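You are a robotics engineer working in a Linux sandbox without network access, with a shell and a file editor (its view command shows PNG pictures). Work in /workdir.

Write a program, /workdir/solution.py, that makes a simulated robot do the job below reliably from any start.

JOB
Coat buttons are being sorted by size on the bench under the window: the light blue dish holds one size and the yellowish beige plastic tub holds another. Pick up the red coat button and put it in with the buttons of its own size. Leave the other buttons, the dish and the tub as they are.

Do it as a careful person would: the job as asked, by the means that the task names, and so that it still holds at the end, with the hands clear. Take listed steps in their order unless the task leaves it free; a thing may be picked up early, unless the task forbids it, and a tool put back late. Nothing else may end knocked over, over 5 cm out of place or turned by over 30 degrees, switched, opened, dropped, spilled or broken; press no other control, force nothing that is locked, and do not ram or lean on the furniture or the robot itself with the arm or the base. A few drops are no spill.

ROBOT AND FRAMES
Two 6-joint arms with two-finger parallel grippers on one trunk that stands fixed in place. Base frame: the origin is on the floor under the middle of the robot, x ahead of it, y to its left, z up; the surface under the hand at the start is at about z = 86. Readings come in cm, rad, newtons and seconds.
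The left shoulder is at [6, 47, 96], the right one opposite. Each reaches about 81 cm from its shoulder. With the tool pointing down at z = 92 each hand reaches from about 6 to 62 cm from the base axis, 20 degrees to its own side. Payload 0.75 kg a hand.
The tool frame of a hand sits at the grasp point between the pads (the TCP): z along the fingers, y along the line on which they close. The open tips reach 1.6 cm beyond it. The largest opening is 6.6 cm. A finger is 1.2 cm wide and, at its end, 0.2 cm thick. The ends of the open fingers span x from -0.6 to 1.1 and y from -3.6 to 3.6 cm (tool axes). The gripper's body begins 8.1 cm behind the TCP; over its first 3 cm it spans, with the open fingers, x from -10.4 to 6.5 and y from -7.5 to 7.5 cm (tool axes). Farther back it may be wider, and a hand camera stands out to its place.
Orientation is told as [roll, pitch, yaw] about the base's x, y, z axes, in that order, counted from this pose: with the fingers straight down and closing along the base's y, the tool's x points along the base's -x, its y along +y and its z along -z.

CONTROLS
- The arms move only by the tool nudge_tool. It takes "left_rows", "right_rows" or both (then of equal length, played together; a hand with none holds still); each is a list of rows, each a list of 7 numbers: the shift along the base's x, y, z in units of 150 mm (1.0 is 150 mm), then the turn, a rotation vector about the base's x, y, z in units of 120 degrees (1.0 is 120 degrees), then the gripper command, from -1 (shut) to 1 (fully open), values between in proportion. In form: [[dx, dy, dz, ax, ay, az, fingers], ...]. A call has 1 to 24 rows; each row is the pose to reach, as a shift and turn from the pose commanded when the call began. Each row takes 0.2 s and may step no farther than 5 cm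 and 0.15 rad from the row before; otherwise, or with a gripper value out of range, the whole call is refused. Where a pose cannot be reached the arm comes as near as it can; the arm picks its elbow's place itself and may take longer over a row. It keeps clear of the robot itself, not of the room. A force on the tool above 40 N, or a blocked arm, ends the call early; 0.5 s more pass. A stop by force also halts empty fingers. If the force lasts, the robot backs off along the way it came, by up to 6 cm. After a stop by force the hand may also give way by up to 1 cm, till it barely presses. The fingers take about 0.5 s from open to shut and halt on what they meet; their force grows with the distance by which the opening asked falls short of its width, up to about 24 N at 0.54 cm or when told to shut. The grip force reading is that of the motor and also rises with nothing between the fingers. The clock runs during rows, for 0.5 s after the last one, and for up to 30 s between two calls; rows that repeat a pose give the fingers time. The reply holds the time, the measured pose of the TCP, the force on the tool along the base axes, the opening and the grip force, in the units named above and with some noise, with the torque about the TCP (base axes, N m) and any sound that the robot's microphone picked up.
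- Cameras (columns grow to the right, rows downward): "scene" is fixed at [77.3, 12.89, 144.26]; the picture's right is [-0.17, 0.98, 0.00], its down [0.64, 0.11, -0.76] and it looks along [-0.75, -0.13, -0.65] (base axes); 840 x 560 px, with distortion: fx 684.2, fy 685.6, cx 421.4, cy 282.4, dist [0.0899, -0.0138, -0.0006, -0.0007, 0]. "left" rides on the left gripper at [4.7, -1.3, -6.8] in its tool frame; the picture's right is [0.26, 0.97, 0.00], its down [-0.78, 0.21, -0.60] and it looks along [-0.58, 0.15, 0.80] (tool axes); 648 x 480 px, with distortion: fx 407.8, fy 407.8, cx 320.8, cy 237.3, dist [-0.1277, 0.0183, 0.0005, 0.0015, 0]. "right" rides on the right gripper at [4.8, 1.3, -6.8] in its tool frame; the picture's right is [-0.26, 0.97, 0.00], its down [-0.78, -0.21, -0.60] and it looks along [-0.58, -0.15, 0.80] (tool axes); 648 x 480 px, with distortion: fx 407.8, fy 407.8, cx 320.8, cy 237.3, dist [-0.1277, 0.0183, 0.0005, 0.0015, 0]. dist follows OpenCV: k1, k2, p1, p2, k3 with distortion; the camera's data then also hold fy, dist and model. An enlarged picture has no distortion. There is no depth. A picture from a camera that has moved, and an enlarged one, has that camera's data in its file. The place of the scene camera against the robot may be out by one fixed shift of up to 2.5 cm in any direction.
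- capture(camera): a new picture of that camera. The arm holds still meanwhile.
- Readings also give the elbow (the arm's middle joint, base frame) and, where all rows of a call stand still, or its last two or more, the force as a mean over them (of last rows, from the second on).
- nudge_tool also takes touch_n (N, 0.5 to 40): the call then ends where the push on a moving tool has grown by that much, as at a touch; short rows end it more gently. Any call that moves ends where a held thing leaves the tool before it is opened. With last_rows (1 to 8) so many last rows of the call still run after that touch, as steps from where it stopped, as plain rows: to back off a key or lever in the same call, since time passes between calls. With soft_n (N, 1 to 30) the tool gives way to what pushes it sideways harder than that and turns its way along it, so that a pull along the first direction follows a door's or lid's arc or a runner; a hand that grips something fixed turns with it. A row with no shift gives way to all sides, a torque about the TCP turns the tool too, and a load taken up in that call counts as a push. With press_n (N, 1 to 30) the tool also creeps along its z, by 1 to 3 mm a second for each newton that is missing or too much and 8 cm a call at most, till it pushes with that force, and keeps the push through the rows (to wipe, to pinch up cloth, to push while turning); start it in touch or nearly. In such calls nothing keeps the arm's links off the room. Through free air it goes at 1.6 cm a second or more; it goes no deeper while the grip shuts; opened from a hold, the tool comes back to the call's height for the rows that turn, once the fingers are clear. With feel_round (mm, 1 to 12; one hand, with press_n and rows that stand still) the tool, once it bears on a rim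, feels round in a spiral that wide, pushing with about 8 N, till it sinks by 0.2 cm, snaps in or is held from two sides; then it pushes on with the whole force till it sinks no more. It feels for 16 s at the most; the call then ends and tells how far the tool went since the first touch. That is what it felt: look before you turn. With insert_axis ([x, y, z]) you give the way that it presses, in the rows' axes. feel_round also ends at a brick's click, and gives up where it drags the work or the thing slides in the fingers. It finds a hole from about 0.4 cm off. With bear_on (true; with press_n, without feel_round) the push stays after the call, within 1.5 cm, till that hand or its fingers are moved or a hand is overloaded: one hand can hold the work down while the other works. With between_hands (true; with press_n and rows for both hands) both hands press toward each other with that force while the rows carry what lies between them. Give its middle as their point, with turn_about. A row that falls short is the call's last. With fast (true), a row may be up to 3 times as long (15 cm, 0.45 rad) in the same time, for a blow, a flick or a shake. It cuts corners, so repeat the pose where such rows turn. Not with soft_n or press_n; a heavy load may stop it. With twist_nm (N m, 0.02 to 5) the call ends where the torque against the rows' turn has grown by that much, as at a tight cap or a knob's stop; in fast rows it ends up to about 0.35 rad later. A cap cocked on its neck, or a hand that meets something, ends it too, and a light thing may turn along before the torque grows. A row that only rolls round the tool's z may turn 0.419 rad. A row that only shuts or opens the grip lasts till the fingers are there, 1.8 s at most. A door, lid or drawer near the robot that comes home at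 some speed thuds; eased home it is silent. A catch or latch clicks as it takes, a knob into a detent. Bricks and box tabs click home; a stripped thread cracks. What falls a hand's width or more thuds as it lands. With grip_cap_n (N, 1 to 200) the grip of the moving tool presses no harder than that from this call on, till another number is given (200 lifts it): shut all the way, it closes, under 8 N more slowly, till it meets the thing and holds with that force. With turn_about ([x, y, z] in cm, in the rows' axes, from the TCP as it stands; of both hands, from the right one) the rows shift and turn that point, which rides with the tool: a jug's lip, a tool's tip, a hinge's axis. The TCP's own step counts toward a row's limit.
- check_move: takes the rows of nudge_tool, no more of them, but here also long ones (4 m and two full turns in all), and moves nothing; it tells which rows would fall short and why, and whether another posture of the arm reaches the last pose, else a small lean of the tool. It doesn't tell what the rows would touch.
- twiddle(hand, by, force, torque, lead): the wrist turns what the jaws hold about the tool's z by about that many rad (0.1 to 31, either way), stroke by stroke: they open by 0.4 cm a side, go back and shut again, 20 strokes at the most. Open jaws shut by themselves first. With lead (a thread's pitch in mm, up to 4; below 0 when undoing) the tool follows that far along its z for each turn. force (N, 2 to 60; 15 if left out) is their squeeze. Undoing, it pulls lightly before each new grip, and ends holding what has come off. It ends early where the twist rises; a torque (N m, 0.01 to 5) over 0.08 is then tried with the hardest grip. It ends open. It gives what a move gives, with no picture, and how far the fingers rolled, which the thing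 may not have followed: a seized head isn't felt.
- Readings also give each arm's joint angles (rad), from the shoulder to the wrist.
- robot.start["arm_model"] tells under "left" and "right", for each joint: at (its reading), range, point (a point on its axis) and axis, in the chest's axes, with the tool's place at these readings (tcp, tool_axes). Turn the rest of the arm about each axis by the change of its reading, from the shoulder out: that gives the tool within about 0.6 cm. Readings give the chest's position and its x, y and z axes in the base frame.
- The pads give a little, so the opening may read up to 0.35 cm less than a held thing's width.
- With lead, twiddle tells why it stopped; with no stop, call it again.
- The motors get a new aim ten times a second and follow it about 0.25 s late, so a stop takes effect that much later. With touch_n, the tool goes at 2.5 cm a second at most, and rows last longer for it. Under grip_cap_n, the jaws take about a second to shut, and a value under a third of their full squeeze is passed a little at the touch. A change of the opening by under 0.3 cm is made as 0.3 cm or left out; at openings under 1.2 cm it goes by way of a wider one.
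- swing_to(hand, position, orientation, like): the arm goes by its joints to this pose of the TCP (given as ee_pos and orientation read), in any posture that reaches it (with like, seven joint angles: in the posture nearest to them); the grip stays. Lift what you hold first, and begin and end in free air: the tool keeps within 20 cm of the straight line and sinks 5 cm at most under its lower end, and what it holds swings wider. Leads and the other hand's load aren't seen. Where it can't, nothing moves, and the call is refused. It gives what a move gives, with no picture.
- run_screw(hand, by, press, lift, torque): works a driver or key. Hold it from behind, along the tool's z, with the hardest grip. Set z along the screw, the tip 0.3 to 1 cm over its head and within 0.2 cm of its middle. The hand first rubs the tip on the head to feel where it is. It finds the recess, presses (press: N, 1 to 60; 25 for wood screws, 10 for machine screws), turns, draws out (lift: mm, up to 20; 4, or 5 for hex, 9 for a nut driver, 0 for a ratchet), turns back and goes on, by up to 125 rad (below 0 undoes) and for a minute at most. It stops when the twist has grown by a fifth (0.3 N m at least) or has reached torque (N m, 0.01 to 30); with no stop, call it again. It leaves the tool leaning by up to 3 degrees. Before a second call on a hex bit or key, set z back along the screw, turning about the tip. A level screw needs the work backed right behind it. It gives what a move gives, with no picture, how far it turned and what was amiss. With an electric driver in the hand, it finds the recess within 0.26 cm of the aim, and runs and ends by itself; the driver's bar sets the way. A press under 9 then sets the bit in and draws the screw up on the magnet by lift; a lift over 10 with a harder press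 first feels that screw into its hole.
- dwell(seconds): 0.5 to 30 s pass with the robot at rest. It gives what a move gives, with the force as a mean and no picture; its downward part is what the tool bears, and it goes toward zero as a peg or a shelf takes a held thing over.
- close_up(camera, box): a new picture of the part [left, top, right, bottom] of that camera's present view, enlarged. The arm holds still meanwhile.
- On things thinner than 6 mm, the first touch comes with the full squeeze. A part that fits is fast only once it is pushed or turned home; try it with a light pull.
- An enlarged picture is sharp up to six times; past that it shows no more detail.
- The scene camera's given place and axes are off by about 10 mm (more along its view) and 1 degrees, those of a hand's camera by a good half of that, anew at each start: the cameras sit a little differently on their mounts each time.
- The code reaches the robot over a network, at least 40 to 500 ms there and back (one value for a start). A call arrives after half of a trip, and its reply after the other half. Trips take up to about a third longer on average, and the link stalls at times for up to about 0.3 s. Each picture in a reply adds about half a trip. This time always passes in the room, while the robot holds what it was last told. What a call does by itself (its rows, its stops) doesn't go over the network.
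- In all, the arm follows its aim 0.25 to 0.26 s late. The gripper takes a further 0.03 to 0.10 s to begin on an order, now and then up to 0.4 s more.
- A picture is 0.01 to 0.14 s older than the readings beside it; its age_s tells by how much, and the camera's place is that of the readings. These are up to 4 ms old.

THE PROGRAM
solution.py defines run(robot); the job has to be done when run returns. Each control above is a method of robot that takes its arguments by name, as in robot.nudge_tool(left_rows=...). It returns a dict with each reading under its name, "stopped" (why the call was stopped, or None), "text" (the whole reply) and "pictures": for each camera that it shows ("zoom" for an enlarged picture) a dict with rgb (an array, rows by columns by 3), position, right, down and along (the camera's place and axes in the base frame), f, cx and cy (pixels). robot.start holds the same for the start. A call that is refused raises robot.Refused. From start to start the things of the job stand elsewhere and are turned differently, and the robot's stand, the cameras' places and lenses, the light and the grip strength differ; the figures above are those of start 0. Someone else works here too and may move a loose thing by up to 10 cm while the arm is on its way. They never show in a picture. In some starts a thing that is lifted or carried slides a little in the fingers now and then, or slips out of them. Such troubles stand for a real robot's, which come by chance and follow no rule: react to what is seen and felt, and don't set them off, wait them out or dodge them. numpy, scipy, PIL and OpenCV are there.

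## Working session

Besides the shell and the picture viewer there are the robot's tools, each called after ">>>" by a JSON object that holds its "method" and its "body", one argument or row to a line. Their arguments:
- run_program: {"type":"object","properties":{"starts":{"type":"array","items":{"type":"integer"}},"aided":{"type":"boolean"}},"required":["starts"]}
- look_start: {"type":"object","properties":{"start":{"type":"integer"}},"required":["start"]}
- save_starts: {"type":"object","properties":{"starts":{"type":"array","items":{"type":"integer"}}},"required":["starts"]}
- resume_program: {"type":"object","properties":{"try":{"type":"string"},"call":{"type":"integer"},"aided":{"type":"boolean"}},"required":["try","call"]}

Start 0 reads:
time_s: 0.0
left_ee_pos: [31.6, 15.94, 107.63]
left_orientation: [0.007, 0.008, -0.002]
left_force: [0.6, -0.9, 0.2]
left_moment: [0.07, 0.05, 0.03]
left_width: 6.6
left_grasp_force: 0.0
left_joint angles: [0.88, 0.159, 0.0, 1.314, 0.003, 1.681, 0.878]
left_elbow: [12.8, 38.81, 124.7]
right_ee_pos: [27.39, -9.67, 110.68]
right_orientation: [-0.012, 0.006, 0.0]
right_force: [-0.3, 0.4, -0.5]
right_moment: [0.09, 0.03, 0.0]
right_width: 6.6
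right_grasp_force: 0.1
right_joint angles: [1.051, 0.288, 0.0, 1.026, -0.002, 1.84, 1.051]
right_elbow: [13.09, -34.59, 123.1]
chest position: [-0.01, -0.01, 96.0]
chest axes: [[1.0, 0.0, 0.0], [0.0, 1.0, 0.0], [0.0, 0.0, 1.0]]
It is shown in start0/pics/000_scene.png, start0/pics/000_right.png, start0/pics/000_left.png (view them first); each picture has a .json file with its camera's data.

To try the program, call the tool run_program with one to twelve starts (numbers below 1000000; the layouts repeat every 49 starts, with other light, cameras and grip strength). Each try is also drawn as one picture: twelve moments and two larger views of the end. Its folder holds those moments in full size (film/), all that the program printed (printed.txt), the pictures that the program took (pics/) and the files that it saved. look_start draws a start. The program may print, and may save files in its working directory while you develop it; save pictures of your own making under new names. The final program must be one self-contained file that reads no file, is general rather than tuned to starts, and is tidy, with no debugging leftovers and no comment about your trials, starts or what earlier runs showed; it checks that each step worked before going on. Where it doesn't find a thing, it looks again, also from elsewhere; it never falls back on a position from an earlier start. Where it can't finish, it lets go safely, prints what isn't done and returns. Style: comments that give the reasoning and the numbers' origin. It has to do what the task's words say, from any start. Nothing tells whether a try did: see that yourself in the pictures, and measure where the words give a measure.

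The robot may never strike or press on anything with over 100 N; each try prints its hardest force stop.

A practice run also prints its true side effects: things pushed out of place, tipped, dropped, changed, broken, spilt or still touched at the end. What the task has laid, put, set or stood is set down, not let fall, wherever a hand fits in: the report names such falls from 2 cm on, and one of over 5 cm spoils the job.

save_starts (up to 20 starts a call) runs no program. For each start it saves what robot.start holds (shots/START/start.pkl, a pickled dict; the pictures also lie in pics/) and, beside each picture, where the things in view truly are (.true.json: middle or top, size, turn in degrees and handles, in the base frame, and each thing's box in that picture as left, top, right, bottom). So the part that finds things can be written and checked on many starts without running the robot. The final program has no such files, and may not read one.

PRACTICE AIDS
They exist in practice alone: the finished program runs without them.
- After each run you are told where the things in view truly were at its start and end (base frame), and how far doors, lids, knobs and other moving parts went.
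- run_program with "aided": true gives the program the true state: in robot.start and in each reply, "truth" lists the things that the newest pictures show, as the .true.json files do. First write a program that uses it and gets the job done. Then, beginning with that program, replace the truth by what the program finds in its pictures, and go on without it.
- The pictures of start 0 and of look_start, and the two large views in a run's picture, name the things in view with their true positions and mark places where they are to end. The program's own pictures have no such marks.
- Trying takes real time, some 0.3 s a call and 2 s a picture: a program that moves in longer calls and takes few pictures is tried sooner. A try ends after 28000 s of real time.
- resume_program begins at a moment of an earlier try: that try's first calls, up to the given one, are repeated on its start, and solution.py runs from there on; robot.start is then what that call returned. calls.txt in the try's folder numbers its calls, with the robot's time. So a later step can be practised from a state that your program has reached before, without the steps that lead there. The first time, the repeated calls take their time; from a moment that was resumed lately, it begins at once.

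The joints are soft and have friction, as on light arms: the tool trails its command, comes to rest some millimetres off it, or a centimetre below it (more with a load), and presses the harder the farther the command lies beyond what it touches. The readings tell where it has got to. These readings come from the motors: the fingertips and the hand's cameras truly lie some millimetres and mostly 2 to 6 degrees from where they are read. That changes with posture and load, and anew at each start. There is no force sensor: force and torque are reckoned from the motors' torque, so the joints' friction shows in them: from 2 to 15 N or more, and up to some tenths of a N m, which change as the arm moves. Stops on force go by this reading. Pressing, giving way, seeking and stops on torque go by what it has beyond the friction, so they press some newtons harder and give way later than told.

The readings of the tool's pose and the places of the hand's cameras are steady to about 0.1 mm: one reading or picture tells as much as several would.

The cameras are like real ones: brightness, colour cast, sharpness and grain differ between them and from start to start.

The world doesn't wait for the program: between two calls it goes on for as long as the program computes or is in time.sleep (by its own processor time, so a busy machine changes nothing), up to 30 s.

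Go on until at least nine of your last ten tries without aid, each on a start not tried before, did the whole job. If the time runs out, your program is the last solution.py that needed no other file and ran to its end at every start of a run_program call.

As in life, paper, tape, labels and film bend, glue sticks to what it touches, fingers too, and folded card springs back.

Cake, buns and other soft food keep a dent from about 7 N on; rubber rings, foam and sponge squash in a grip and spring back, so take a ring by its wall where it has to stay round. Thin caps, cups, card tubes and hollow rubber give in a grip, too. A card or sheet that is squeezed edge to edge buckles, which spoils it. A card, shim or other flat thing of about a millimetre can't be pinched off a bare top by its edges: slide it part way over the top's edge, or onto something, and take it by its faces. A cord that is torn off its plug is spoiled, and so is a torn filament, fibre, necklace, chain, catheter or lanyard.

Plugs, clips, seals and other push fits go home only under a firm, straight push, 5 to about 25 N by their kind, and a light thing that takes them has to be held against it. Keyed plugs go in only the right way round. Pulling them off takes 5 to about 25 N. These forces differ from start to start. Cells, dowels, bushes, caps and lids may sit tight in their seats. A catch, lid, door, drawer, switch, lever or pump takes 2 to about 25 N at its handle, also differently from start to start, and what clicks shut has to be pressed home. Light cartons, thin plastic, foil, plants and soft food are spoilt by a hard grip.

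```bash
cd /workdir; ls -laR . | head -50; cat start0/pics/*.json; nproc; python3 -c "import cv2, scipy, numpy; print(cv2.__version__, scipy.__version__, numpy.__version__)"
```

```text
.:
total 16
drwxr-xr-x  4 agent agent 4096 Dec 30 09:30 .
drwxr-xr-x 22 root  root  4096 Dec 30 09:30 ..
drwxr-xr-x  2 agent agent 4096 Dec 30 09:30 pics
drwxr-xr-x  3 agent agent 4096 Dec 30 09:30 start0

./pics:
total 8
drwxr-xr-x 2 agent agent 4096 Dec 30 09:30 .
drwxr-xr-x 4 agent agent 4096 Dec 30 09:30 ..

./start0:
total 12
drwxr-xr-x 3 agent agent 4096 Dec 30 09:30 .
drwxr-xr-x 4 agent agent 4096 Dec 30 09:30 ..
drwxr-xr-x 2 agent agent 4096 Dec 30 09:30 pics

./start0/pics:
total 1400
drwxr-xr-x 2 agent agent   4096 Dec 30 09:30 .
drwxr-xr-x 3 agent agent   4096 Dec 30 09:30 ..
-rw-r--r-- 1 agent agent    271 Jan  1  1970 000_left.json
-rw-r--r-- 1 agent agent 361582 Jan  1  1970 000_left.png
-rw-r--r-- 1 agent agent    274 Jan  1  1970 000_right.json
-rw-r--r-- 1 agent agent 460378 Jan  1  1970 000_right.png
-rw-r--r-- 1 agent agent    274 Jan  1  1970 000_scene.json
-rw-r--r-- 1 agent agent 585672 Jan  1  1970 000_scene.png
{"position": [26.92, 14.54, 114.39], "right": [-0.2528, 0.9674, 0.0107], "down": [0.782, 0.1978, 0.591], "along": [0.5697, 0.1578, -0.8066], "f": 407.8, "cx": 320.8, "cy": 237.3, "fy": 407.8, "dist": [-0.1277, 0.0183, 0.0005, 0.0015, 0], "model": "radial", "age_s": 0.09}{"position": [22.62, -8.31, 117.44], "right": [0.259, 0.9658, -0.0118], "down": [0.7781, -0.2014, 0.595], "along": [0.5723, -0.1633, -0.8037], "f": 407.8, "cx": 320.8, "cy": 237.3, "fy": 407.8, "dist": [-0.1277, 0.0183, 0.0005, 0.0015, 0], "model": "radial", "age_s": 0.074}{"position": [77.3, 12.89, 144.26], "right": [-0.1749, 0.9846, 0.0], "down": [0.6387, 0.1135, -0.761], "along": [-0.7493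, -0.1331, -0.6487], "f": 684.2, "cx": 421.4, "cy": 282.4, "fy": 685.6, "dist": [0.0899, -0.0138, -0.0006, -0.0007, 0], "model": "radial", "age_s": 0.082}2
4.12.0 1.16.1 2.3.5
```

View /workdir/start0/pics/000_scene.png

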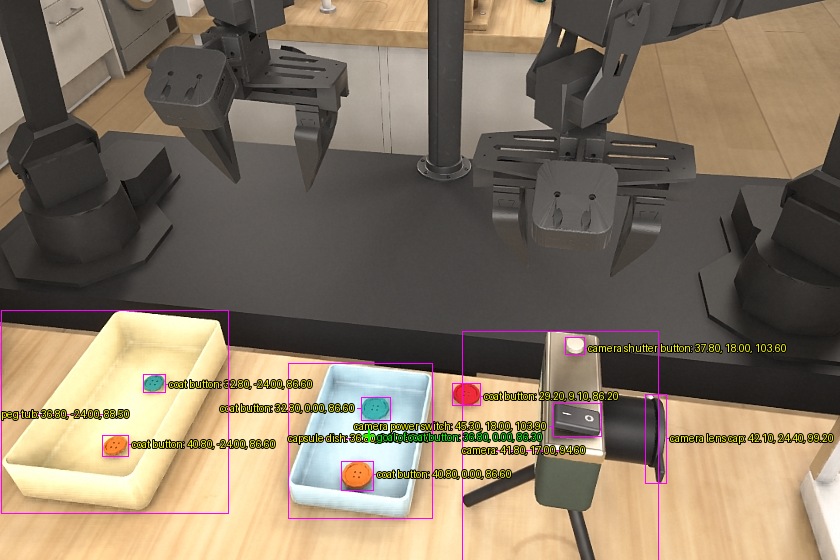

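View /workdir/start0/pics/000_right.png

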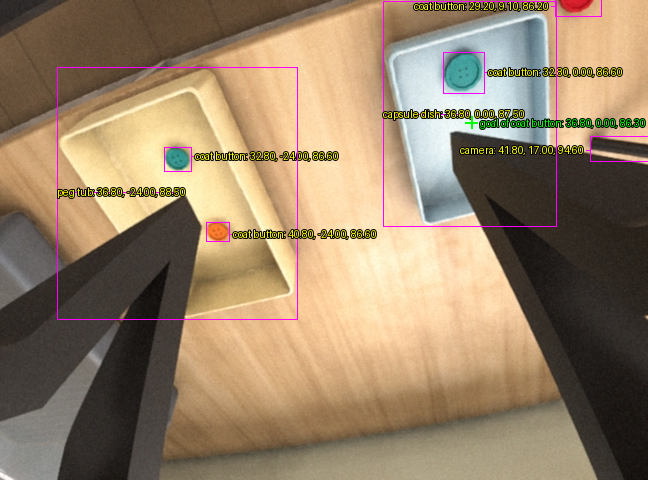

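View /workdir/start0/pics/000_left.png

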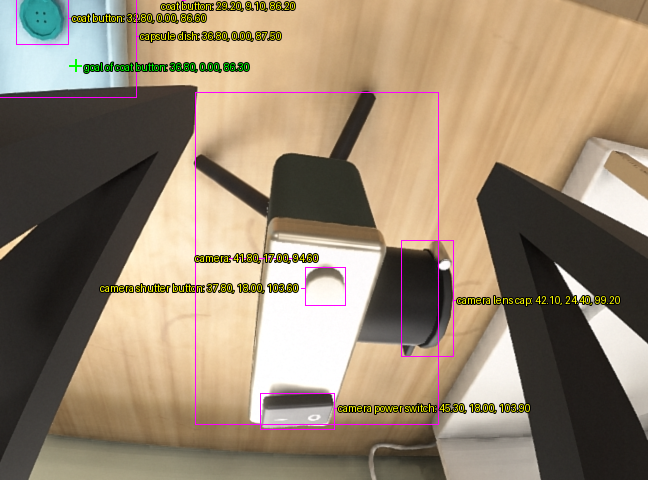

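>>> {"method": "save_starts", "body": {
  "starts": [0,1,2,3,4,5,6,7,8,9,10,11,12,13,14,15,16,17,18,19]
}}

```text
shots/0: start.pkl, pics/000_scene.true.json, pics/000_right.true.json, pics/000_left.true.json
shots/1: start.pkl, pics/000_scene.true.json, pics/000_right.true.json, pics/000_left.true.json
shots/2: start.pkl, pics/000_scene.true.json, pics/000_right.true.json, pics/000_left.true.json
shots/3: start.pkl, pics/000_scene.true.json, pics/000_right.true.json, pics/000_left.true.json
shots/4: start.pkl, pics/000_scene.true.json, pics/000_right.true.json, pics/000_left.true.json
shots/5: start.pkl, pics/000_scene.true.json, pics/000_right.true.json, pics/000_left.true.json
shots/6: start.pkl, pics/000_scene.true.json, pics/000_right.true.json, pics/000_left.true.json
shots/7: start.pkl, pics/000_scene.true.json, pics/000_right.true.json, pics/000_left.true.json
shots/8: start.pkl, pics/000_scene.true.json, pics/000_right.true.json, pics/000_left.true.json
shots/9: start.pkl, pics/000_scene.true.json, pics/000_right.true.json, pics/000_left.true.json
shots/10: start.pkl, pics/000_scene.true.json, pics/000_right.true.json, pics/000_left.true.json
shots/11: start.pkl, pics/000_scene.true.json, pics/000_right.true.json, pics/000_left.true.json
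shots/12: start.pkl, pics/000_scene.true.json, pics/000_right.true.json, pics/000_left.true.json
shots/13: start.pkl, pics/000_scene.true.json, pics/000_right.true.json, pics/000_left.true.json
shots/14: start.pkl, pics/000_scene.true.json, pics/000_right.true.json, pics/000_left.true.json
start 15: the simulator could not run this start; take another
shots/16: start.pkl, pics/000_scene.true.json, pics/000_right.true.json, pics/000_left.true.json
shots/17: start.pkl, pics/000_scene.true.json, pics/000_right.true.json, pics/000_left.true.json
shots/18: start.pkl, pics/000_scene.true.json, pics/000_right.true.json, pics/000_left.true.json
shots/19: start.pkl, pics/000_scene.true.json, pics/000_right.true.json, pics/000_left.true.json
```

```bash
cd /workdir; ls -R shots/0; cat shots/0/pics/000_scene.true.json; echo; python3 -c "
import pickle
d=pickle.load(open('shots/0/start.pkl','rb'))
for k,v in d.items():
    if k=='pictures':
        for c,p in v.items(): print(c,{a:(b.shape if a=='rgb' else b) for a,b in p.items()})
    else: print(k,v)
"
```

```text
shots/0:
pics
start.pkl

shots/0/pics:
000_left.json
000_left.png
000_left.true.json
000_right.json
000_right.png
000_right.true.json
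000_scene.json
000_scene.png
000_scene.true.json
{"time_s": 0.0, "things": [{"name": "coat button", "centre": [29.2, 9.1, 86.2], "size": [3.0, 3.0, 0.4], "yaw": 1.0, "tilt": 0, "foot_top_z": [86.0, 86.4], "box": [452, 383, 480, 405]}, {"name": "capsule dish", "top": [36.8, 0.0, 86.3], "size": [13.0, 9.0], "yaw": 0.0}, {"name": "camera shutter button", "centre": [37.8, 18.0, 103.6], "handles": [[37.8, 18.0, 103.9]], "moves": "slides", "axis": [0.0, 0.0, -1.0], "now": -0.0, "shut_open": [0.0, 0.2], "box": [565, 337, 584, 354]}, {"name": "camera", "centre": [41.8, 17.0, 94.6], "size": [14.2, 13.9, 17.6], "yaw": -180.0, "tilt": 0, "foot_top_z": [85.8, 103.4], "box": [462, 331, 658, 569]}, {"name": "camera power switch", "centre": [45.3, 18.0, 103.9], "handles": [[45.3, 19.1, 104.1]], "moves": "turns", "axis": [1.0, 0.0, 0.0], "pivot": [45.3, 18.0, 103.8], "now": -7.0, "shut_open": [-7.0, 7.0], "box": [553, 403, 601, 436]}, {"name": "camera lens cap", "centre": [42.1, 24.4, 99.2], "handles": [[45.2, 24.5, 99.2]], "moves": "turns", "axis": [0.0, 0.0, 1.0], "pivot": [39.0, 24.2, 99.2], "now": 0.0, "shut_open": [0.0, 110.0], "box": [645, 394, 666, 483]}, {"name": "coat button", "centre": [32.8, 0.0, 86.6], "size": [3.0, 3.0, 0.4], "yaw": 0.0, "tilt": 0, "foot_top_z": [86.4, 86.8], "box": [361, 397, 390, 420]}, {"name": "capsule dish", "centre": [36.8, 0.0, 87.5], "size": [15.0, 11.0, 3.0], "yaw": 0.0, "tilt": 0, "foot_top_z": [86.0, 89.0], "box": [288, 363, 432, 518]}, {"name": "coat button", "centre": [32.8, -24.0, 86.6], "size": [2.2, 2.2, 0.4], "yaw": 0.0, "tilt": 0, "foot_top_z": [86.4, 86.8], "box": [143, 374, 165, 392]}, {"name": "coat button", "centre": [40.8, 0.0, 86.6], "size": [3.0, 3.0, 0.4], "yaw": 0.0, "tilt": 0, "foot_top_z": [86.4, 86.8], "box": [341, 461, 373, 490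]}, {"name": "peg tub", "centre": [36.8, -24.0, 88.5], "size": [20.0, 12.0, 5.0], "yaw": 0.0, "tilt": 0, "foot_top_z": [86.0, 91.0], "box": [1, 310, 228, 513]}, {"name": "coat button", "centre": [40.8, -24.0, 86.6], "size": [2.2, 2.2, 0.4], "yaw": 0.0, "tilt": 0, "foot_top_z": [86.4, 86.8], "box": [102, 435, 128, 456]}]}
stopped None
text time_s: 0.0
left_ee_pos: [31.6, 15.94, 107.63]
left_orientation: [0.007, 0.008, -0.002]
left_force: [0.6, -0.9, 0.2]
left_moment: [0.07, 0.05, 0.03]
left_width: 6.6
left_grasp_force: 0.0
left_joint angles: [0.88, 0.159, 0.0, 1.314, 0.003, 1.681, 0.878]
left_elbow: [12.8, 38.81, 124.7]
right_ee_pos: [27.39, -9.67, 110.68]
right_orientation: [-0.012, 0.006, 0.0]
right_force: [-0.3, 0.4, -0.5]
right_moment: [0.09, 0.03, 0.0]
right_width: 6.6
right_grasp_force: 0.1
right_joint angles: [1.051, 0.288, 0.0, 1.026, -0.002, 1.84, 1.051]
right_elbow: [13.09, -34.59, 123.1]
chest position: [-0.01, -0.01, 96.0]
chest axes: [[1.0, 0.0, 0.0], [0.0, 1.0, 0.0], [0.0, 0.0, 1.0]]
time_s 0.0
left_ee_pos [31.6, 15.94, 107.63]
left_orientation [0.007, 0.008, -0.002]
left_force [0.6, -0.9, 0.2]
left_moment [0.07, 0.05, 0.03]
left_width 6.6
left_grasp_force 0.0
left_joint angles [0.88, 0.159, 0.0, 1.314, 0.003, 1.681, 0.878]
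left_elbow [12.8, 38.81, 124.7]
right_ee_pos [27.39, -9.67, 110.68]
right_orientation [-0.012, 0.006, 0.0]
right_force [-0.3, 0.4, -0.5]
right_moment [0.09, 0.03, 0.0]
right_width 6.6
right_grasp_force 0.1
right_joint angles [1.051, 0.288, 0.0, 1.026, -0.002, 1.84, 1.051]
right_elbow [13.09, -34.59, 123.1]
chest position [-0.01, -0.01, 96.0]
chest axes [[1.0, 0.0, 0.0], [0.0, 1.0, 0.0], [0.0, 0.0, 1.0]]
scene {'position': array([ 77.3 ,  12.89, 144.26]), 'right': array([-0.1749,  0.9846,  0.    ]), 'down': array([ 0.6387,  0.1135, -0.761 ]), 'along': array([-0.7493, -0.1331, -0.6487]), 'f': 684.2, 'cx': 421.4, 'cy': 282.4, 'fy': 685.6, 'dist': array([ 0.0899, -0.0138, -0.0006, -0.0007,  0.    ]), 'model': 'radial', 'age_s': 0.082, 'rgb': (560, 840, 3)}
right {'position': array([ 22.62,  -8.31, 117.44]), 'right': array([ 0.259 ,  0.9658, -0.0118]), 'down': array([ 0.7781, -0.2014,  0.595 ]), 'along': array([ 0.5723, -0.1633, -0.8037]), 'f': 407.8, 'cx': 320.8, 'cy': 237.3, 'fy': 407.8, 'dist': array([-0.1277,  0.0183,  0.0005,  0.0015,  0.    ]), 'model': 'radial', 'age_s': 0.074, 'rgb': (480, 648, 3)}
left {'position': array([ 26.92,  14.54, 114.39]), 'right': array([-0.2528,  0.9674,  0.0107]), 'down': array([0.782 , 0.1978, 0.591 ]), 'along': array([ 0.5697,  0.1578, -0.8066]), 'f': 407.8, 'cx': 320.8, 'cy': 237.3, 'fy': 407.8, 'dist': array([-0.1277,  0.0183,  0.0005,  0.0015,  0.    ]), 'model': 'radial', 'age_s': 0.09, 'rgb': (480, 648, 3)}
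arm_model {'left': {'at': [0.88017, 0.159, 0.0, 1.31458, 0.00279, 1.68023, 0.8786], 'range': [[-3.05433, 3.05433], [-1.81514, 1.22173], [0.0, 0.0], [0.03491, 3.10669], [-3.05433, 3.05433], [-1.8326, 2.19911], [-3.05433, 3.05433]], 'point': [[6.0, 47.0, -4.8], [6.0, 47.0, 0.0], [6.0, 47.0, 0.0], [12.77, 38.8, 28.68], [25.45, 23.46, 30.62], [31.79, 15.79, 31.59], [31.69, 15.87, 21.12]], 'axis': [[0.0, 0.0, -1.0], [0.7709, 0.637, 0.0], [0.0, 0.0, 0.0], [0.7709, 0.637, 0.0], [-0.634, 0.7672, -0.0971], [0.771, 0.6368, -0.0027], [0.0099, -0.0077, 0.9999]], 'slides': [False, False, False, False, False, False, False], 'tcp': [31.6, 15.94, 11.62], 'tool_axes': [[-1.0, 0.0011, 0.0091], [0.0011, 1.0, 0.0077], [-0.0091, 0.0077, -0.9999]]}, 'right': {'at': [1.05139, 0.28868, 0.0, 1.02643, -0.0014, 1.83958, 1.05104], 'range': [[-3.05433, 3.05433], [-1.81514, 1.22173], [0.0, 0.0], [0.03491, 3.10669], [-3.05433, 3.05433], [-1.8326, 2.19911], [-3.05433, 3.05433]], 'point': [[6.0, -47.0, -4.81], [6.0, -47.0, 0.0], [6.0, -47.0, 0.0], [13.07, -34.63, 27.06], [22.68, -17.83, 32.12], [27.48, -9.43, 34.65], [27.43, -9.56, 24.17]], 'axis': [[0.0, 0.0, 1.0], [-0.8681, 0.4964, 0.0], [0.0, 0.0, 0.0], [-0.8681, 0.4964, 0.0], [0.4803, 0.8399, 0.2529], [-0.8679, 0.4967, -0.0014], [-0.0053, -0.012, -0.9999]], 'slides': [False, False, False, False, False, False, False], 'tcp': [27.38, -9.67, 14.68], 'tool_axes': [[-1.0, 0.0008, 0.0045], [0.0008, 0.9999, -0.012], [-0.0045, -0.012, -0.9999]]}}
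```

```bash
cd /workdir; mkdir -p dev; cat > dev/mont.py <<'E'
import sys,cv2,numpy as np
def mont(files,out,cols=3,w=640,labels=None):
    ims=[]
    for i,f in enumerate(files):
        im=cv2.imread(f) if isinstance(f,str) else f
        im=cv2.resize(im,(w,int(round(im.shape[0]*w/im.shape[1]))),interpolation=cv2.INTER_AREA if w<im.shape[1] else cv2.INTER_CUBIC)
        cv2.putText(im,labels[i] if labels else str(f)[-40:],(5,18),0,0.5,(0,255,0),1)
        ims.append(im)
    h=max(i.shape[0] for i in ims)
    ims=[np.pad(i,((0,h-i.shape[0]),(0,0),(0,0))) for i in ims]
    while len(ims)%cols: ims.append(np.zeros_like(ims[0]))
    cv2.imwrite(out,np.vstack([np.hstack(ims[i:i+cols]) for i in range(0,len(ims),cols)]))
if __name__=='__main__':
    mont(sys.argv[4:],sys.argv[1],int(sys.argv[2]),int(sys.argv[3]))
E
python3 dev/mont.py dev/m1.png 3 640 shots/{1,2,3,4,5,6,7,8,9}/pics/000_scene.png;python3 dev/mont.py dev/m2.png 3 640 shots/{10,11,12,13,14,16,17,18,19}/pics/000_scene.png
```

```text
(no output)
```

View /workdir/dev/m1.png

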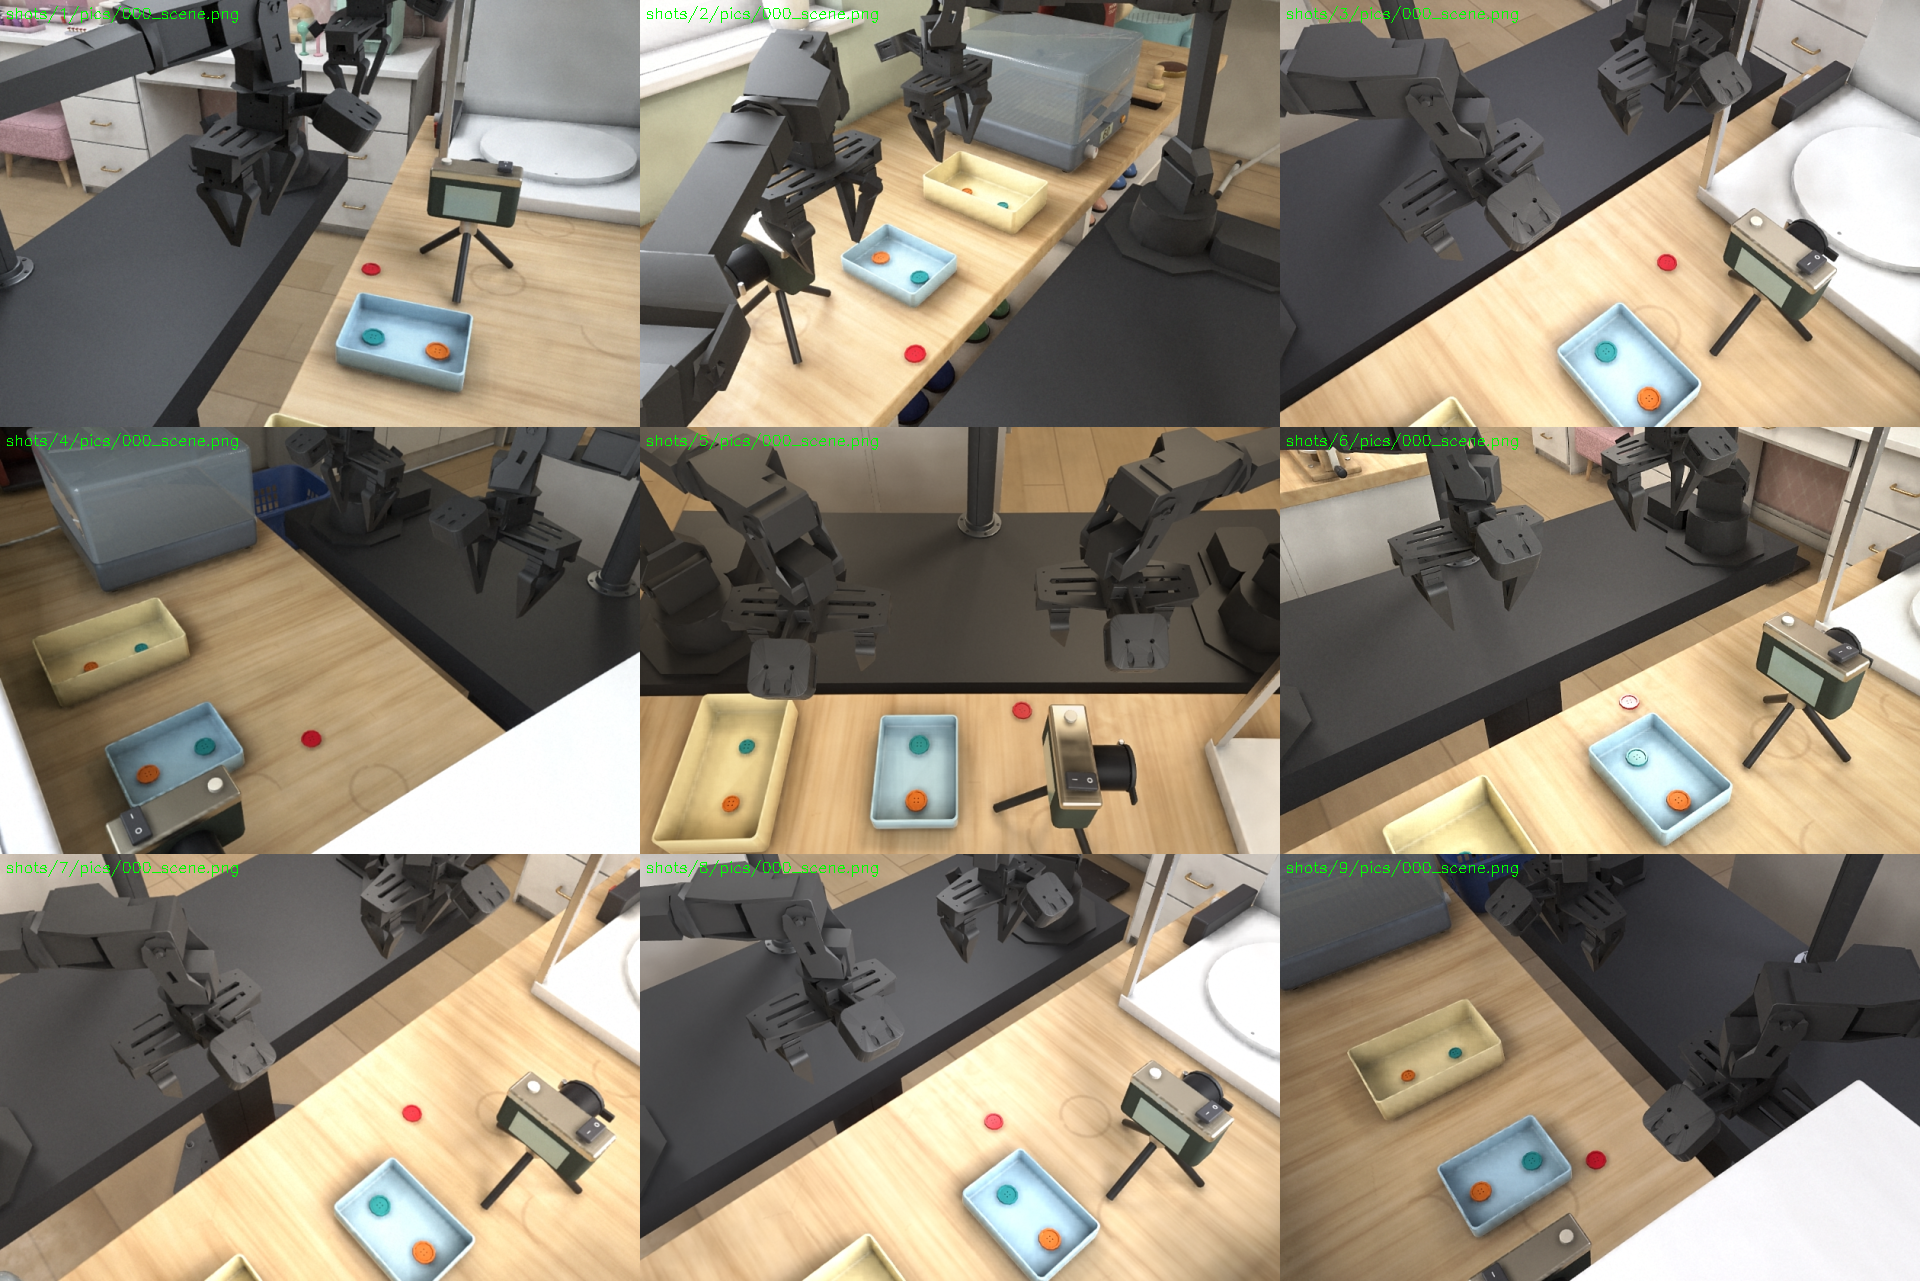

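View /workdir/dev/m2.png

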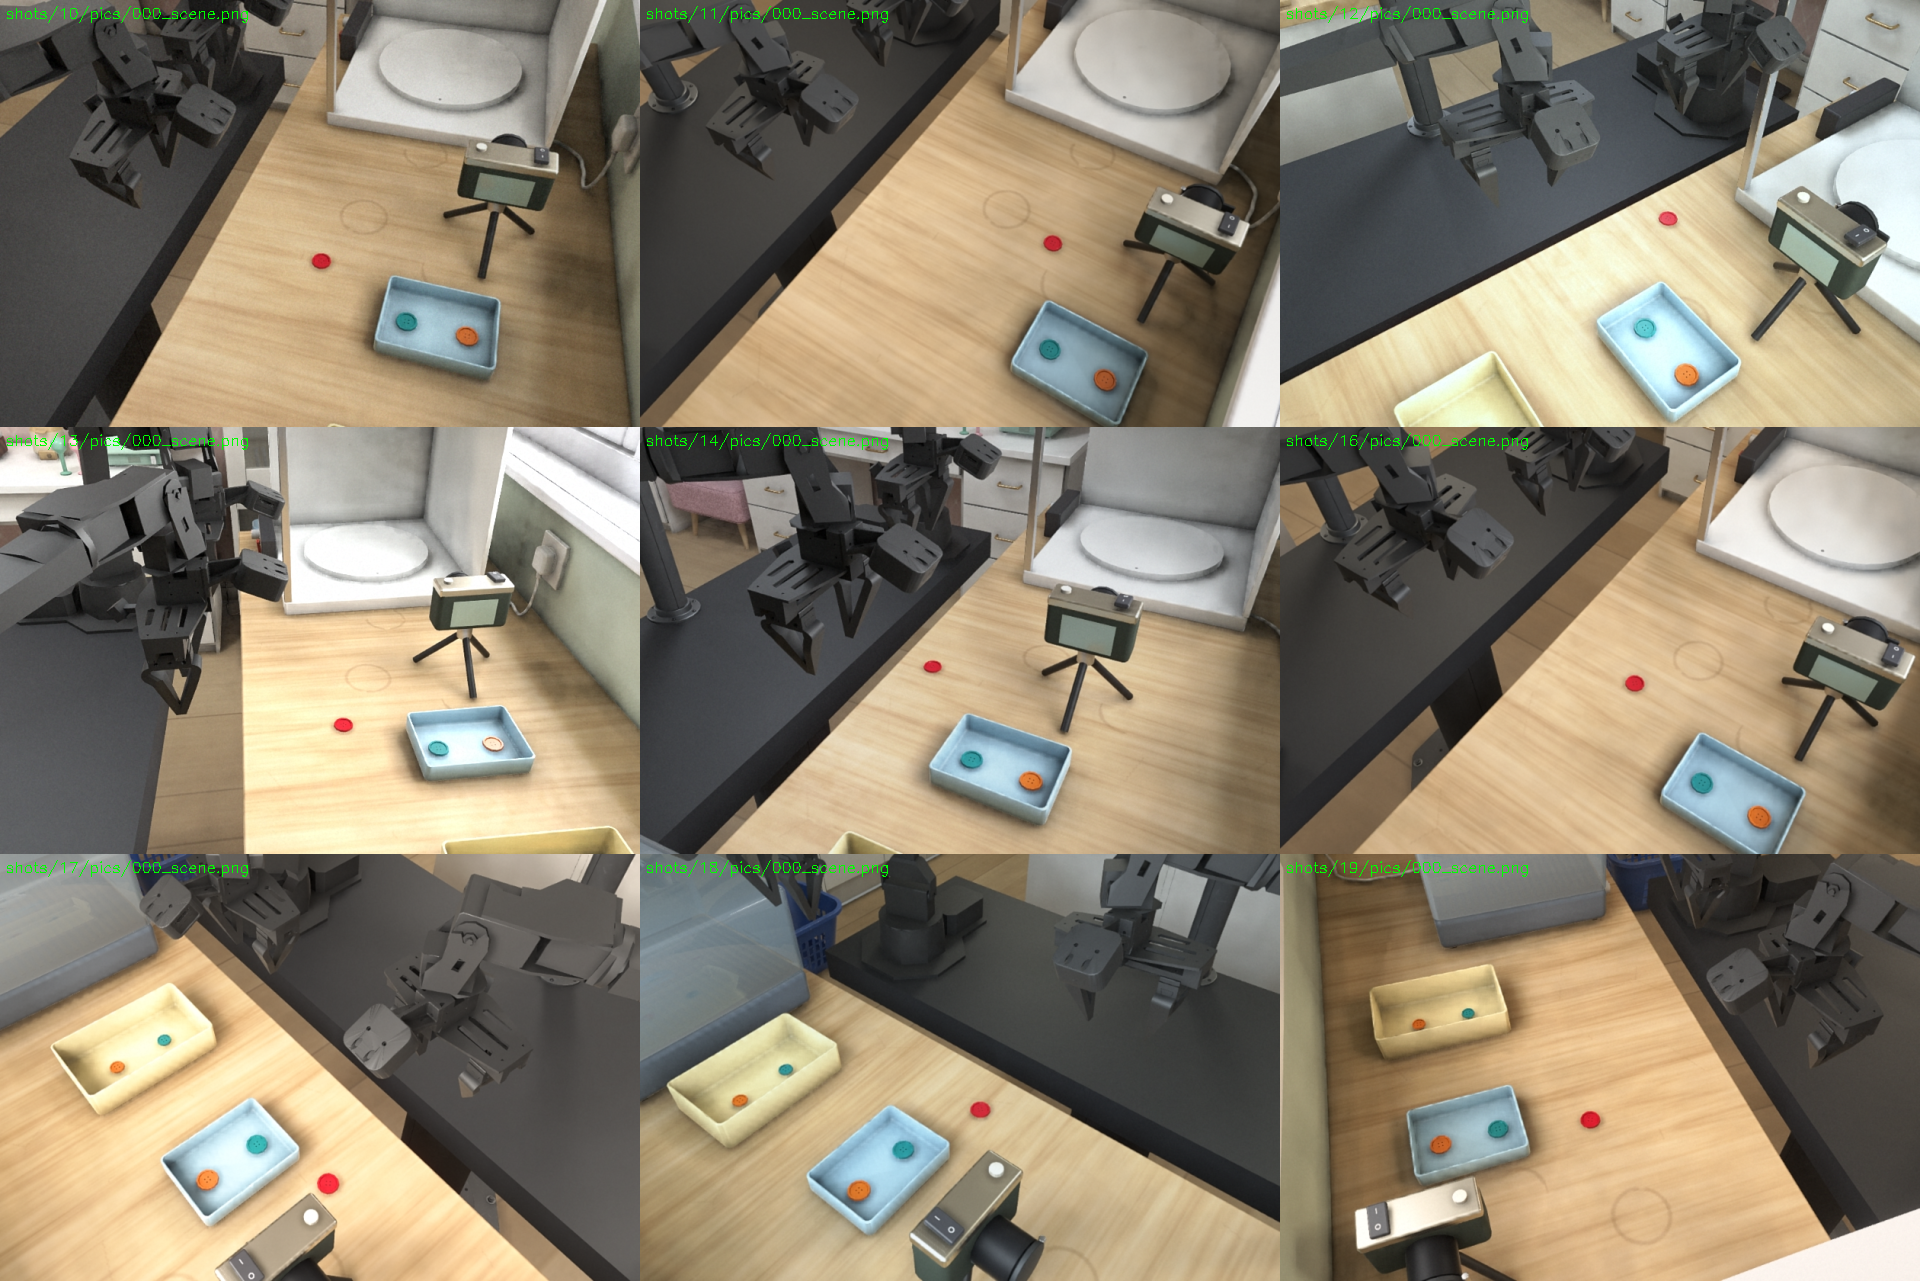

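```bash
cd /workdir; cat > dev/tab.py <<'E'
import json,glob,pickle,os,sys
import numpy as np
def things(s):
    out=[]
    for c in ('scene','left','right'):
        for t in json.load(open(f'shots/{s}/pics/000_{c}.true.json'))['things']:
            if 'centre' in t and not any(o['name']==t['name'] and o['centre']==t['centre'] for o in out): out.append(t)
    return out
if __name__=='__main__':
  for s in sorted(int(x) for x in os.listdir('shots')):
    if len(sys.argv)>1 and s<int(sys.argv[1]): continue
    d=pickle.load(open(f'shots/{s}/start.pkl','rb'))
    print(s,'L',d['left_ee_pos'],d['left_orientation'],'R',d['right_ee_pos'],d['right_orientation'],'chest',d['chest position'], 'scene',d['pictures']['scene']['position'],d['pictures']['scene']['f'])
    T=things(s)
    print('    ',' | '.join(f"{t['name']} {t['centre']} y{t.get('yaw')}" for t in T if t['name'] in('capsule dish','peg tub','camera')))
    print('    ',' | '.join(f"{t['centre']} d{t['size'][0]}" for t in T if t['name']=='coat button'), [t['name'] for t in T if t['name'] not in('capsule dish','peg tub','coat button') and not t['name'].startswith('camera')])
E
python3 dev/tab.py
```

```text
0 L [31.6, 15.94, 107.63] [0.007, 0.008, -0.002] R [27.39, -9.67, 110.68] [-0.012, 0.006, 0.0] chest [-0.01, -0.01, 96.0] scene [ 77.3   12.89 144.26] 684.2
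     camera [41.8, 17.0, 94.6] y-180.0 | capsule dish [36.8, 0.0, 87.5] y0.0 | peg tub [36.8, -24.0, 88.5] y0.0
     [29.2, 9.1, 86.2] d3.0 | [32.8, 0.0, 86.6] d3.0 | [32.8, -24.0, 86.6] d2.2 | [40.8, 0.0, 86.6] d3.0 | [40.8, -24.0, 86.6] d2.2 []
1 L [31.21, 16.73, 112.57] [0.008, 0.011, -0.002] R [27.74, -8.47, 107.55] [-0.01, 0.005, 0.0] chest [0.01, -0.01, 96.01] scene [ 49.93 -52.   136.26] 739.1
     camera [47.5, 17.0, 94.6] y-180.0 | capsule dish [42.5, 0.0, 87.5] y0.0 | peg tub [42.5, -24.0, 88.5] y0.0
     [34.5, 14.7, 86.2] d3.0 | [38.5, 0.0, 86.6] d3.0 | [38.5, -24.0, 86.6] d2.2 | [46.5, 0.0, 86.6] d3.0 | [46.5, -24.0, 86.6] d2.2 ['shoe dryer air dial']
2 L [27.65, 8.7, 107.59] [0.011, 0.007, 0.003] R [31.2, -16.82, 107.65] [-0.009, 0.005, 0.0] chest [-0.01, 0.0, 95.99] scene [-12.11  39.3  147.47] 739.1
     camera [41.4, 7.0, 94.6] y-180.0 | capsule dish [36.4, -10.0, 87.5] y0.0 | peg tub [36.4, -34.0, 88.5] y0.0
     [23.6, 1.7, 86.2] d3.0 | [32.4, -10.0, 86.6] d3.0 | [40.4, -10.0, 86.6] d3.0 | [32.4, -34.0, 86.6] d2.2 | [40.4, -34.0, 86.6] d2.2 ['shoe dryer air dial']
3 L [27.69, 8.35, 107.51] [0.011, 0.007, 0.0] R [31.01, -17.16, 107.69] [-0.009, 0.007, 0.0] chest [-0.01, -0.02, 96.0] scene [ 64.79 -32.45 155.69] 739.1
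     camera [50.0, 8.4, 94.6] y180.0 | capsule dish [45.0, -8.6, 87.5] y0.0 | peg tub [45.0, -32.6, 88.5] y0.0
     [36.1, 7.5, 86.2] d3.0 | [41.0, -8.6, 86.6] d3.0 | [41.0, -32.6, 86.6] d2.2 | [49.0, -8.6, 86.6] d3.0 ['photo booth turntable', 'photo booth']
4 L [27.47, 9.35, 107.6] [0.016, 0.009, 0.005] R [31.05, -17.12, 107.59] [-0.011, 0.008, 0.0] chest [-0.01, -0.01, 96.0] scene [ 77.82  43.34 150.23] 739.1
     capsule dish [67.6, -5.0, 87.5] y0.0 | peg tub [67.6, -29.0, 88.5] y0.0
     [50.5, 1.7, 86.2] d3.0 | [63.6, -5.0, 86.6] d3.0 | [63.6, -29.0, 86.6] d2.2 ['shoe dryer air dial']
5 L [27.02, 10.45, 107.69] [0.007, 0.005, 0.005] R [30.31, -18.41, 107.67] [-0.007, 0.005, 0.0] chest [-0.02, 0.0, 96.0] scene [ 63.91  -4.18 156.51] 689.2
     camera [39.1, 7.0, 94.6] y-180.0 | capsule dish [34.1, -10.0, 87.5] y0.0 | peg tub [34.1, -34.0, 88.5] y0.0
     [24.4, 5.1, 86.2] d3.0 | [30.1, -10.0, 86.6] d3.0 | [38.1, -10.0, 86.6] d3.0 | [30.1, -34.0, 86.6] d2.2 | [38.1, -34.0, 86.6] d2.2 []
6 L [27.26, 9.8, 109.83] [0.009, 0.007, 0.0] R [30.89, -17.3, 107.62] [-0.008, 0.007, 0.0] chest [0.01, 0.0, 95.98] scene [ 79.44 -35.23 144.94] 739.1
     camera [53.5, 12.0, 94.6] y-180.0 | peg tub [48.5, -29.0, 88.5] y0.0 | capsule dish [48.5, -5.0, 87.5] y0.0
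     [35.7, 0.6, 86.2] d3.0 | [44.5, -29.0, 86.6] d2.2 | [44.5, -5.0, 86.6] d3.0 | [52.5, -29.0, 86.6] d2.2 | [52.5, -5.0, 86.6] d3.0 ['shoe dryer air dial']
7 L [31.53, 16.2, 107.56] [0.011, 0.007, 0.0] R [31.51, -16.16, 107.66] [-0.009, 0.007, 0.002] chest [-0.01, -0.0, 96.02] scene [ 68.08 -28.71 160.26] 739.1
     camera [60.0, 11.5, 94.6] y-180.0 | capsule dish [55.0, -5.5, 87.5] y0.0 | peg tub [55.0, -29.5, 88.5] y0.0
     [43.8, 8.1, 86.2] d3.0 | [51.0, -5.5, 86.6] d3.0 | [51.0, -29.5, 86.6] d2.2 | [59.0, -5.5, 86.6] d3.0 | [59.0, -29.5, 86.6] d2.2 ['shoe dryer air dial', 'shoe dryer lid']
8 L [27.11, 10.27, 107.57] [0.011, 0.009, -0.002] R [31.19, -16.75, 107.63] [-0.007, 0.009, 0.002] chest [0.02, -0.0, 96.01] scene [ 72.53 -31.9  157.75] 739.1
     peg tub [53.7, -29.0, 88.5] y0.0 | capsule dish [53.7, -5.0, 87.5] y0.0 | camera [58.7, 12.0, 94.6] y-180.0
     [39.5, 1.7, 86.2] d3.0 | [49.7, -5.0, 86.6] d3.0 | [49.7, -29.0, 86.6] d2.2 | [57.7, -5.0, 86.6] d3.0 | [57.7, -29.0, 86.6] d2.2 []
9 L [32.08, 26.87, 107.74] [0.01, 0.011, -0.002] R [28.31, -6.19, 107.55] [-0.01, 0.007, 0.002] chest [0.0, 0.01, 96.01] scene [ 60.68  43.1  158.83] 739.1
     camera [55.0, 23.1, 94.6] y-180.0 | peg tub [50.0, -17.9, 88.5] y0.0 | capsule dish [50.0, 6.1, 87.5] y0.0
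     [38.4, 11.0, 86.2] d3.0 | [46.0, -17.9, 86.6] d2.2 | [46.0, 6.1, 86.6] d3.0 | [54.0, -17.9, 86.6] d2.2 | [54.0, 6.1, 86.6] d3.0 ['photo booth', 'photo booth turntable']
10 L [27.14, 10.18, 110.0] [0.009, 0.009, 0.0] R [27.41, -9.48, 107.62] [-0.009, 0.007, 0.0] chest [0.01, -0.01, 96.0] scene [ 59.19 -50.57 152.15] 739.1
     capsule dish [61.6, -5.0, 87.5] y0.0 | camera [66.6, 12.0, 94.6] y-180.0
     [43.5, 2.3, 86.2] d3.0 | [57.6, -5.0, 86.6] d3.0 | [57.6, -29.0, 86.6] d2.2 | [65.6, -5.0, 86.6] d3.0 []
11 L [26.62, 11.49, 107.65] [0.009, 0.005, -0.002] R [26.13, -12.6, 107.57] [-0.011, 0.005, 0.0] chest [-0.0, -0.0, 95.99] scene [ 68.69 -40.99 160.77] 739.1
     
     [56.9, 6.0, 86.2] d3.0 | [64.1, -10.0, 86.6] d3.0 []
12 L [27.11, 22.58, 106.9] [0.03, 0.028, 0.002] R [28.57, -4.93, 107.41] [-0.012, 0.007, 0.002] chest [-0.0, 0.01, 96.0] scene [ 70.04 -25.25 149.59] 739.1
     camera [50.0, 20.4, 94.6] y180.0 | capsule dish [45.0, 3.4, 87.5] y0.0 | peg tub [45.0, -20.6, 88.5] y0.0
     [27.3, 18.8, 86.2] d3.0 | [41.0, 3.4, 86.6] d3.0 | [41.0, -20.6, 86.6] d2.2 | [49.0, 3.4, 86.6] d3.0 | [49.0, -20.6, 86.6] d2.2 ['photo booth turntable', 'photo booth', 'photo booth turntable dial']
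13 L [27.92, 7.9, 107.6] [0.009, 0.009, -0.002] R [26.26, -12.37, 107.61] [-0.011, 0.005, 0.002] chest [-0.01, 0.01, 96.0] scene [ 34.96 -60.23 144.3 ] 739.1
     camera [68.0, 12.0, 94.6] y180.0 | capsule dish [63.0, -5.0, 87.5] y0.0 | peg tub [63.0, -29.0, 88.5] y0.0
     [46.4, 1.9, 86.2] d3.0 | [59.0, -5.0, 86.6] d3.0 | [59.0, -29.0, 86.6] d2.2 ['shoe dryer air dial']
14 L [28.5, 5.28, 107.49] [0.012, 0.009, 0.005] R [35.05, -22.92, 107.67] [-0.007, 0.005, 0.004] chest [0.0, -0.0, 96.01] scene [ 64.91 -59.27 142.12] 739.1
     camera [55.0, 4.3, 94.6] y-180.0 | capsule dish [50.0, -12.7, 87.5] y0.0 | peg tub [50.0, -36.7, 88.5] y0.0
     [32.0, 2.9, 86.2] d3.0 | [46.0, -12.7, 86.6] d3.0 | [54.0, -12.7, 86.6] d3.0 | [54.0, -36.7, 86.6] d2.2 ['shoe dryer lid', 'shoe dryer']
16 L [27.86, 7.8, 107.61] [0.009, 0.007, -0.002] R [30.31, -18.46, 111.56] [-0.009, 0.005, 0.0] chest [0.01, 0.0, 96.0] scene [ 71.86 -44.94 159.71] 739.1
     camera [71.6, 7.0, 94.6] y180.0
     [46.7, -1.2, 86.2] d3.0 | [62.6, -10.0, 86.6] d3.0 | [62.6, -34.0, 86.6] d2.2 []
17 L [27.22, 10.01, 107.54] [0.011, 0.007, -0.002] R [31.45, -16.26, 107.58] [-0.009, 0.009, 0.0] chest [0.02, -0.03, 96.0] scene [ 60.01  28.3  157.74] 739.1
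     camera [51.2, 12.0, 94.6] y-180.0 | peg tub [46.2, -29.0, 88.5] y0.0 | capsule dish [46.2, -5.0, 87.5] y0.0
     [38.4, 5.6, 86.2] d3.0 | [42.2, -5.0, 86.6] d3.0 | [42.2, -29.0, 86.6] d2.2 | [50.2, -5.0, 86.6] d3.0 | [50.2, -29.0, 86.6] d2.2 ['shoe dryer air dial']
18 L [28.56, 5.15, 107.58] [0.013, 0.005, -0.002] R [39.47, -35.55, 111.33] [-0.005, 0.007, 0.0] chest [0.0, -0.0, 96.01] scene [ 76.9   21.83 146.82] 739.1
     peg tub [50.0, -36.3, 88.5] y0.0 | camera [55.0, 4.7, 94.6] y-180.0 | capsule dish [50.0, -12.3, 87.5] y0.0
     [33.7, -8.8, 86.2] d3.0 | [46.0, -36.3, 86.6] d2.2 | [54.0, -36.3, 86.6] d2.2 | [46.0, -12.3, 86.6] d3.0 | [54.0, -12.3, 86.6] d3.0 ['shoe dryer lid', 'shoe dryer air dial', 'shoe dryer']
19 L [28.2, 7.01, 107.5] [0.014, 0.005, 0.0] R [30.21, -18.49, 107.7] [-0.008, 0.007, 0.002] chest [0.01, 0.0, 95.99] scene [ 61.64  41.81 156.27] 739.1
     peg tub [66.4, -29.0, 88.5] y0.0 | capsule dish [66.4, -5.0, 87.5] y0.0 | camera [71.4, 12.0, 94.6] y-180.0
     [49.4, -2.6, 86.2] d3.0 | [62.4, -29.0, 86.6] d2.2 | [62.4, -5.0, 86.6] d3.0 ['shoe dryer air dial']
```

```bash
cd /workdir; python3 dev/mont.py dev/m1.png 4 480 shots/{1,2,3,4,5,6,7,8}/pics/000_{left,right}.png
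```

```text
(no output)
```

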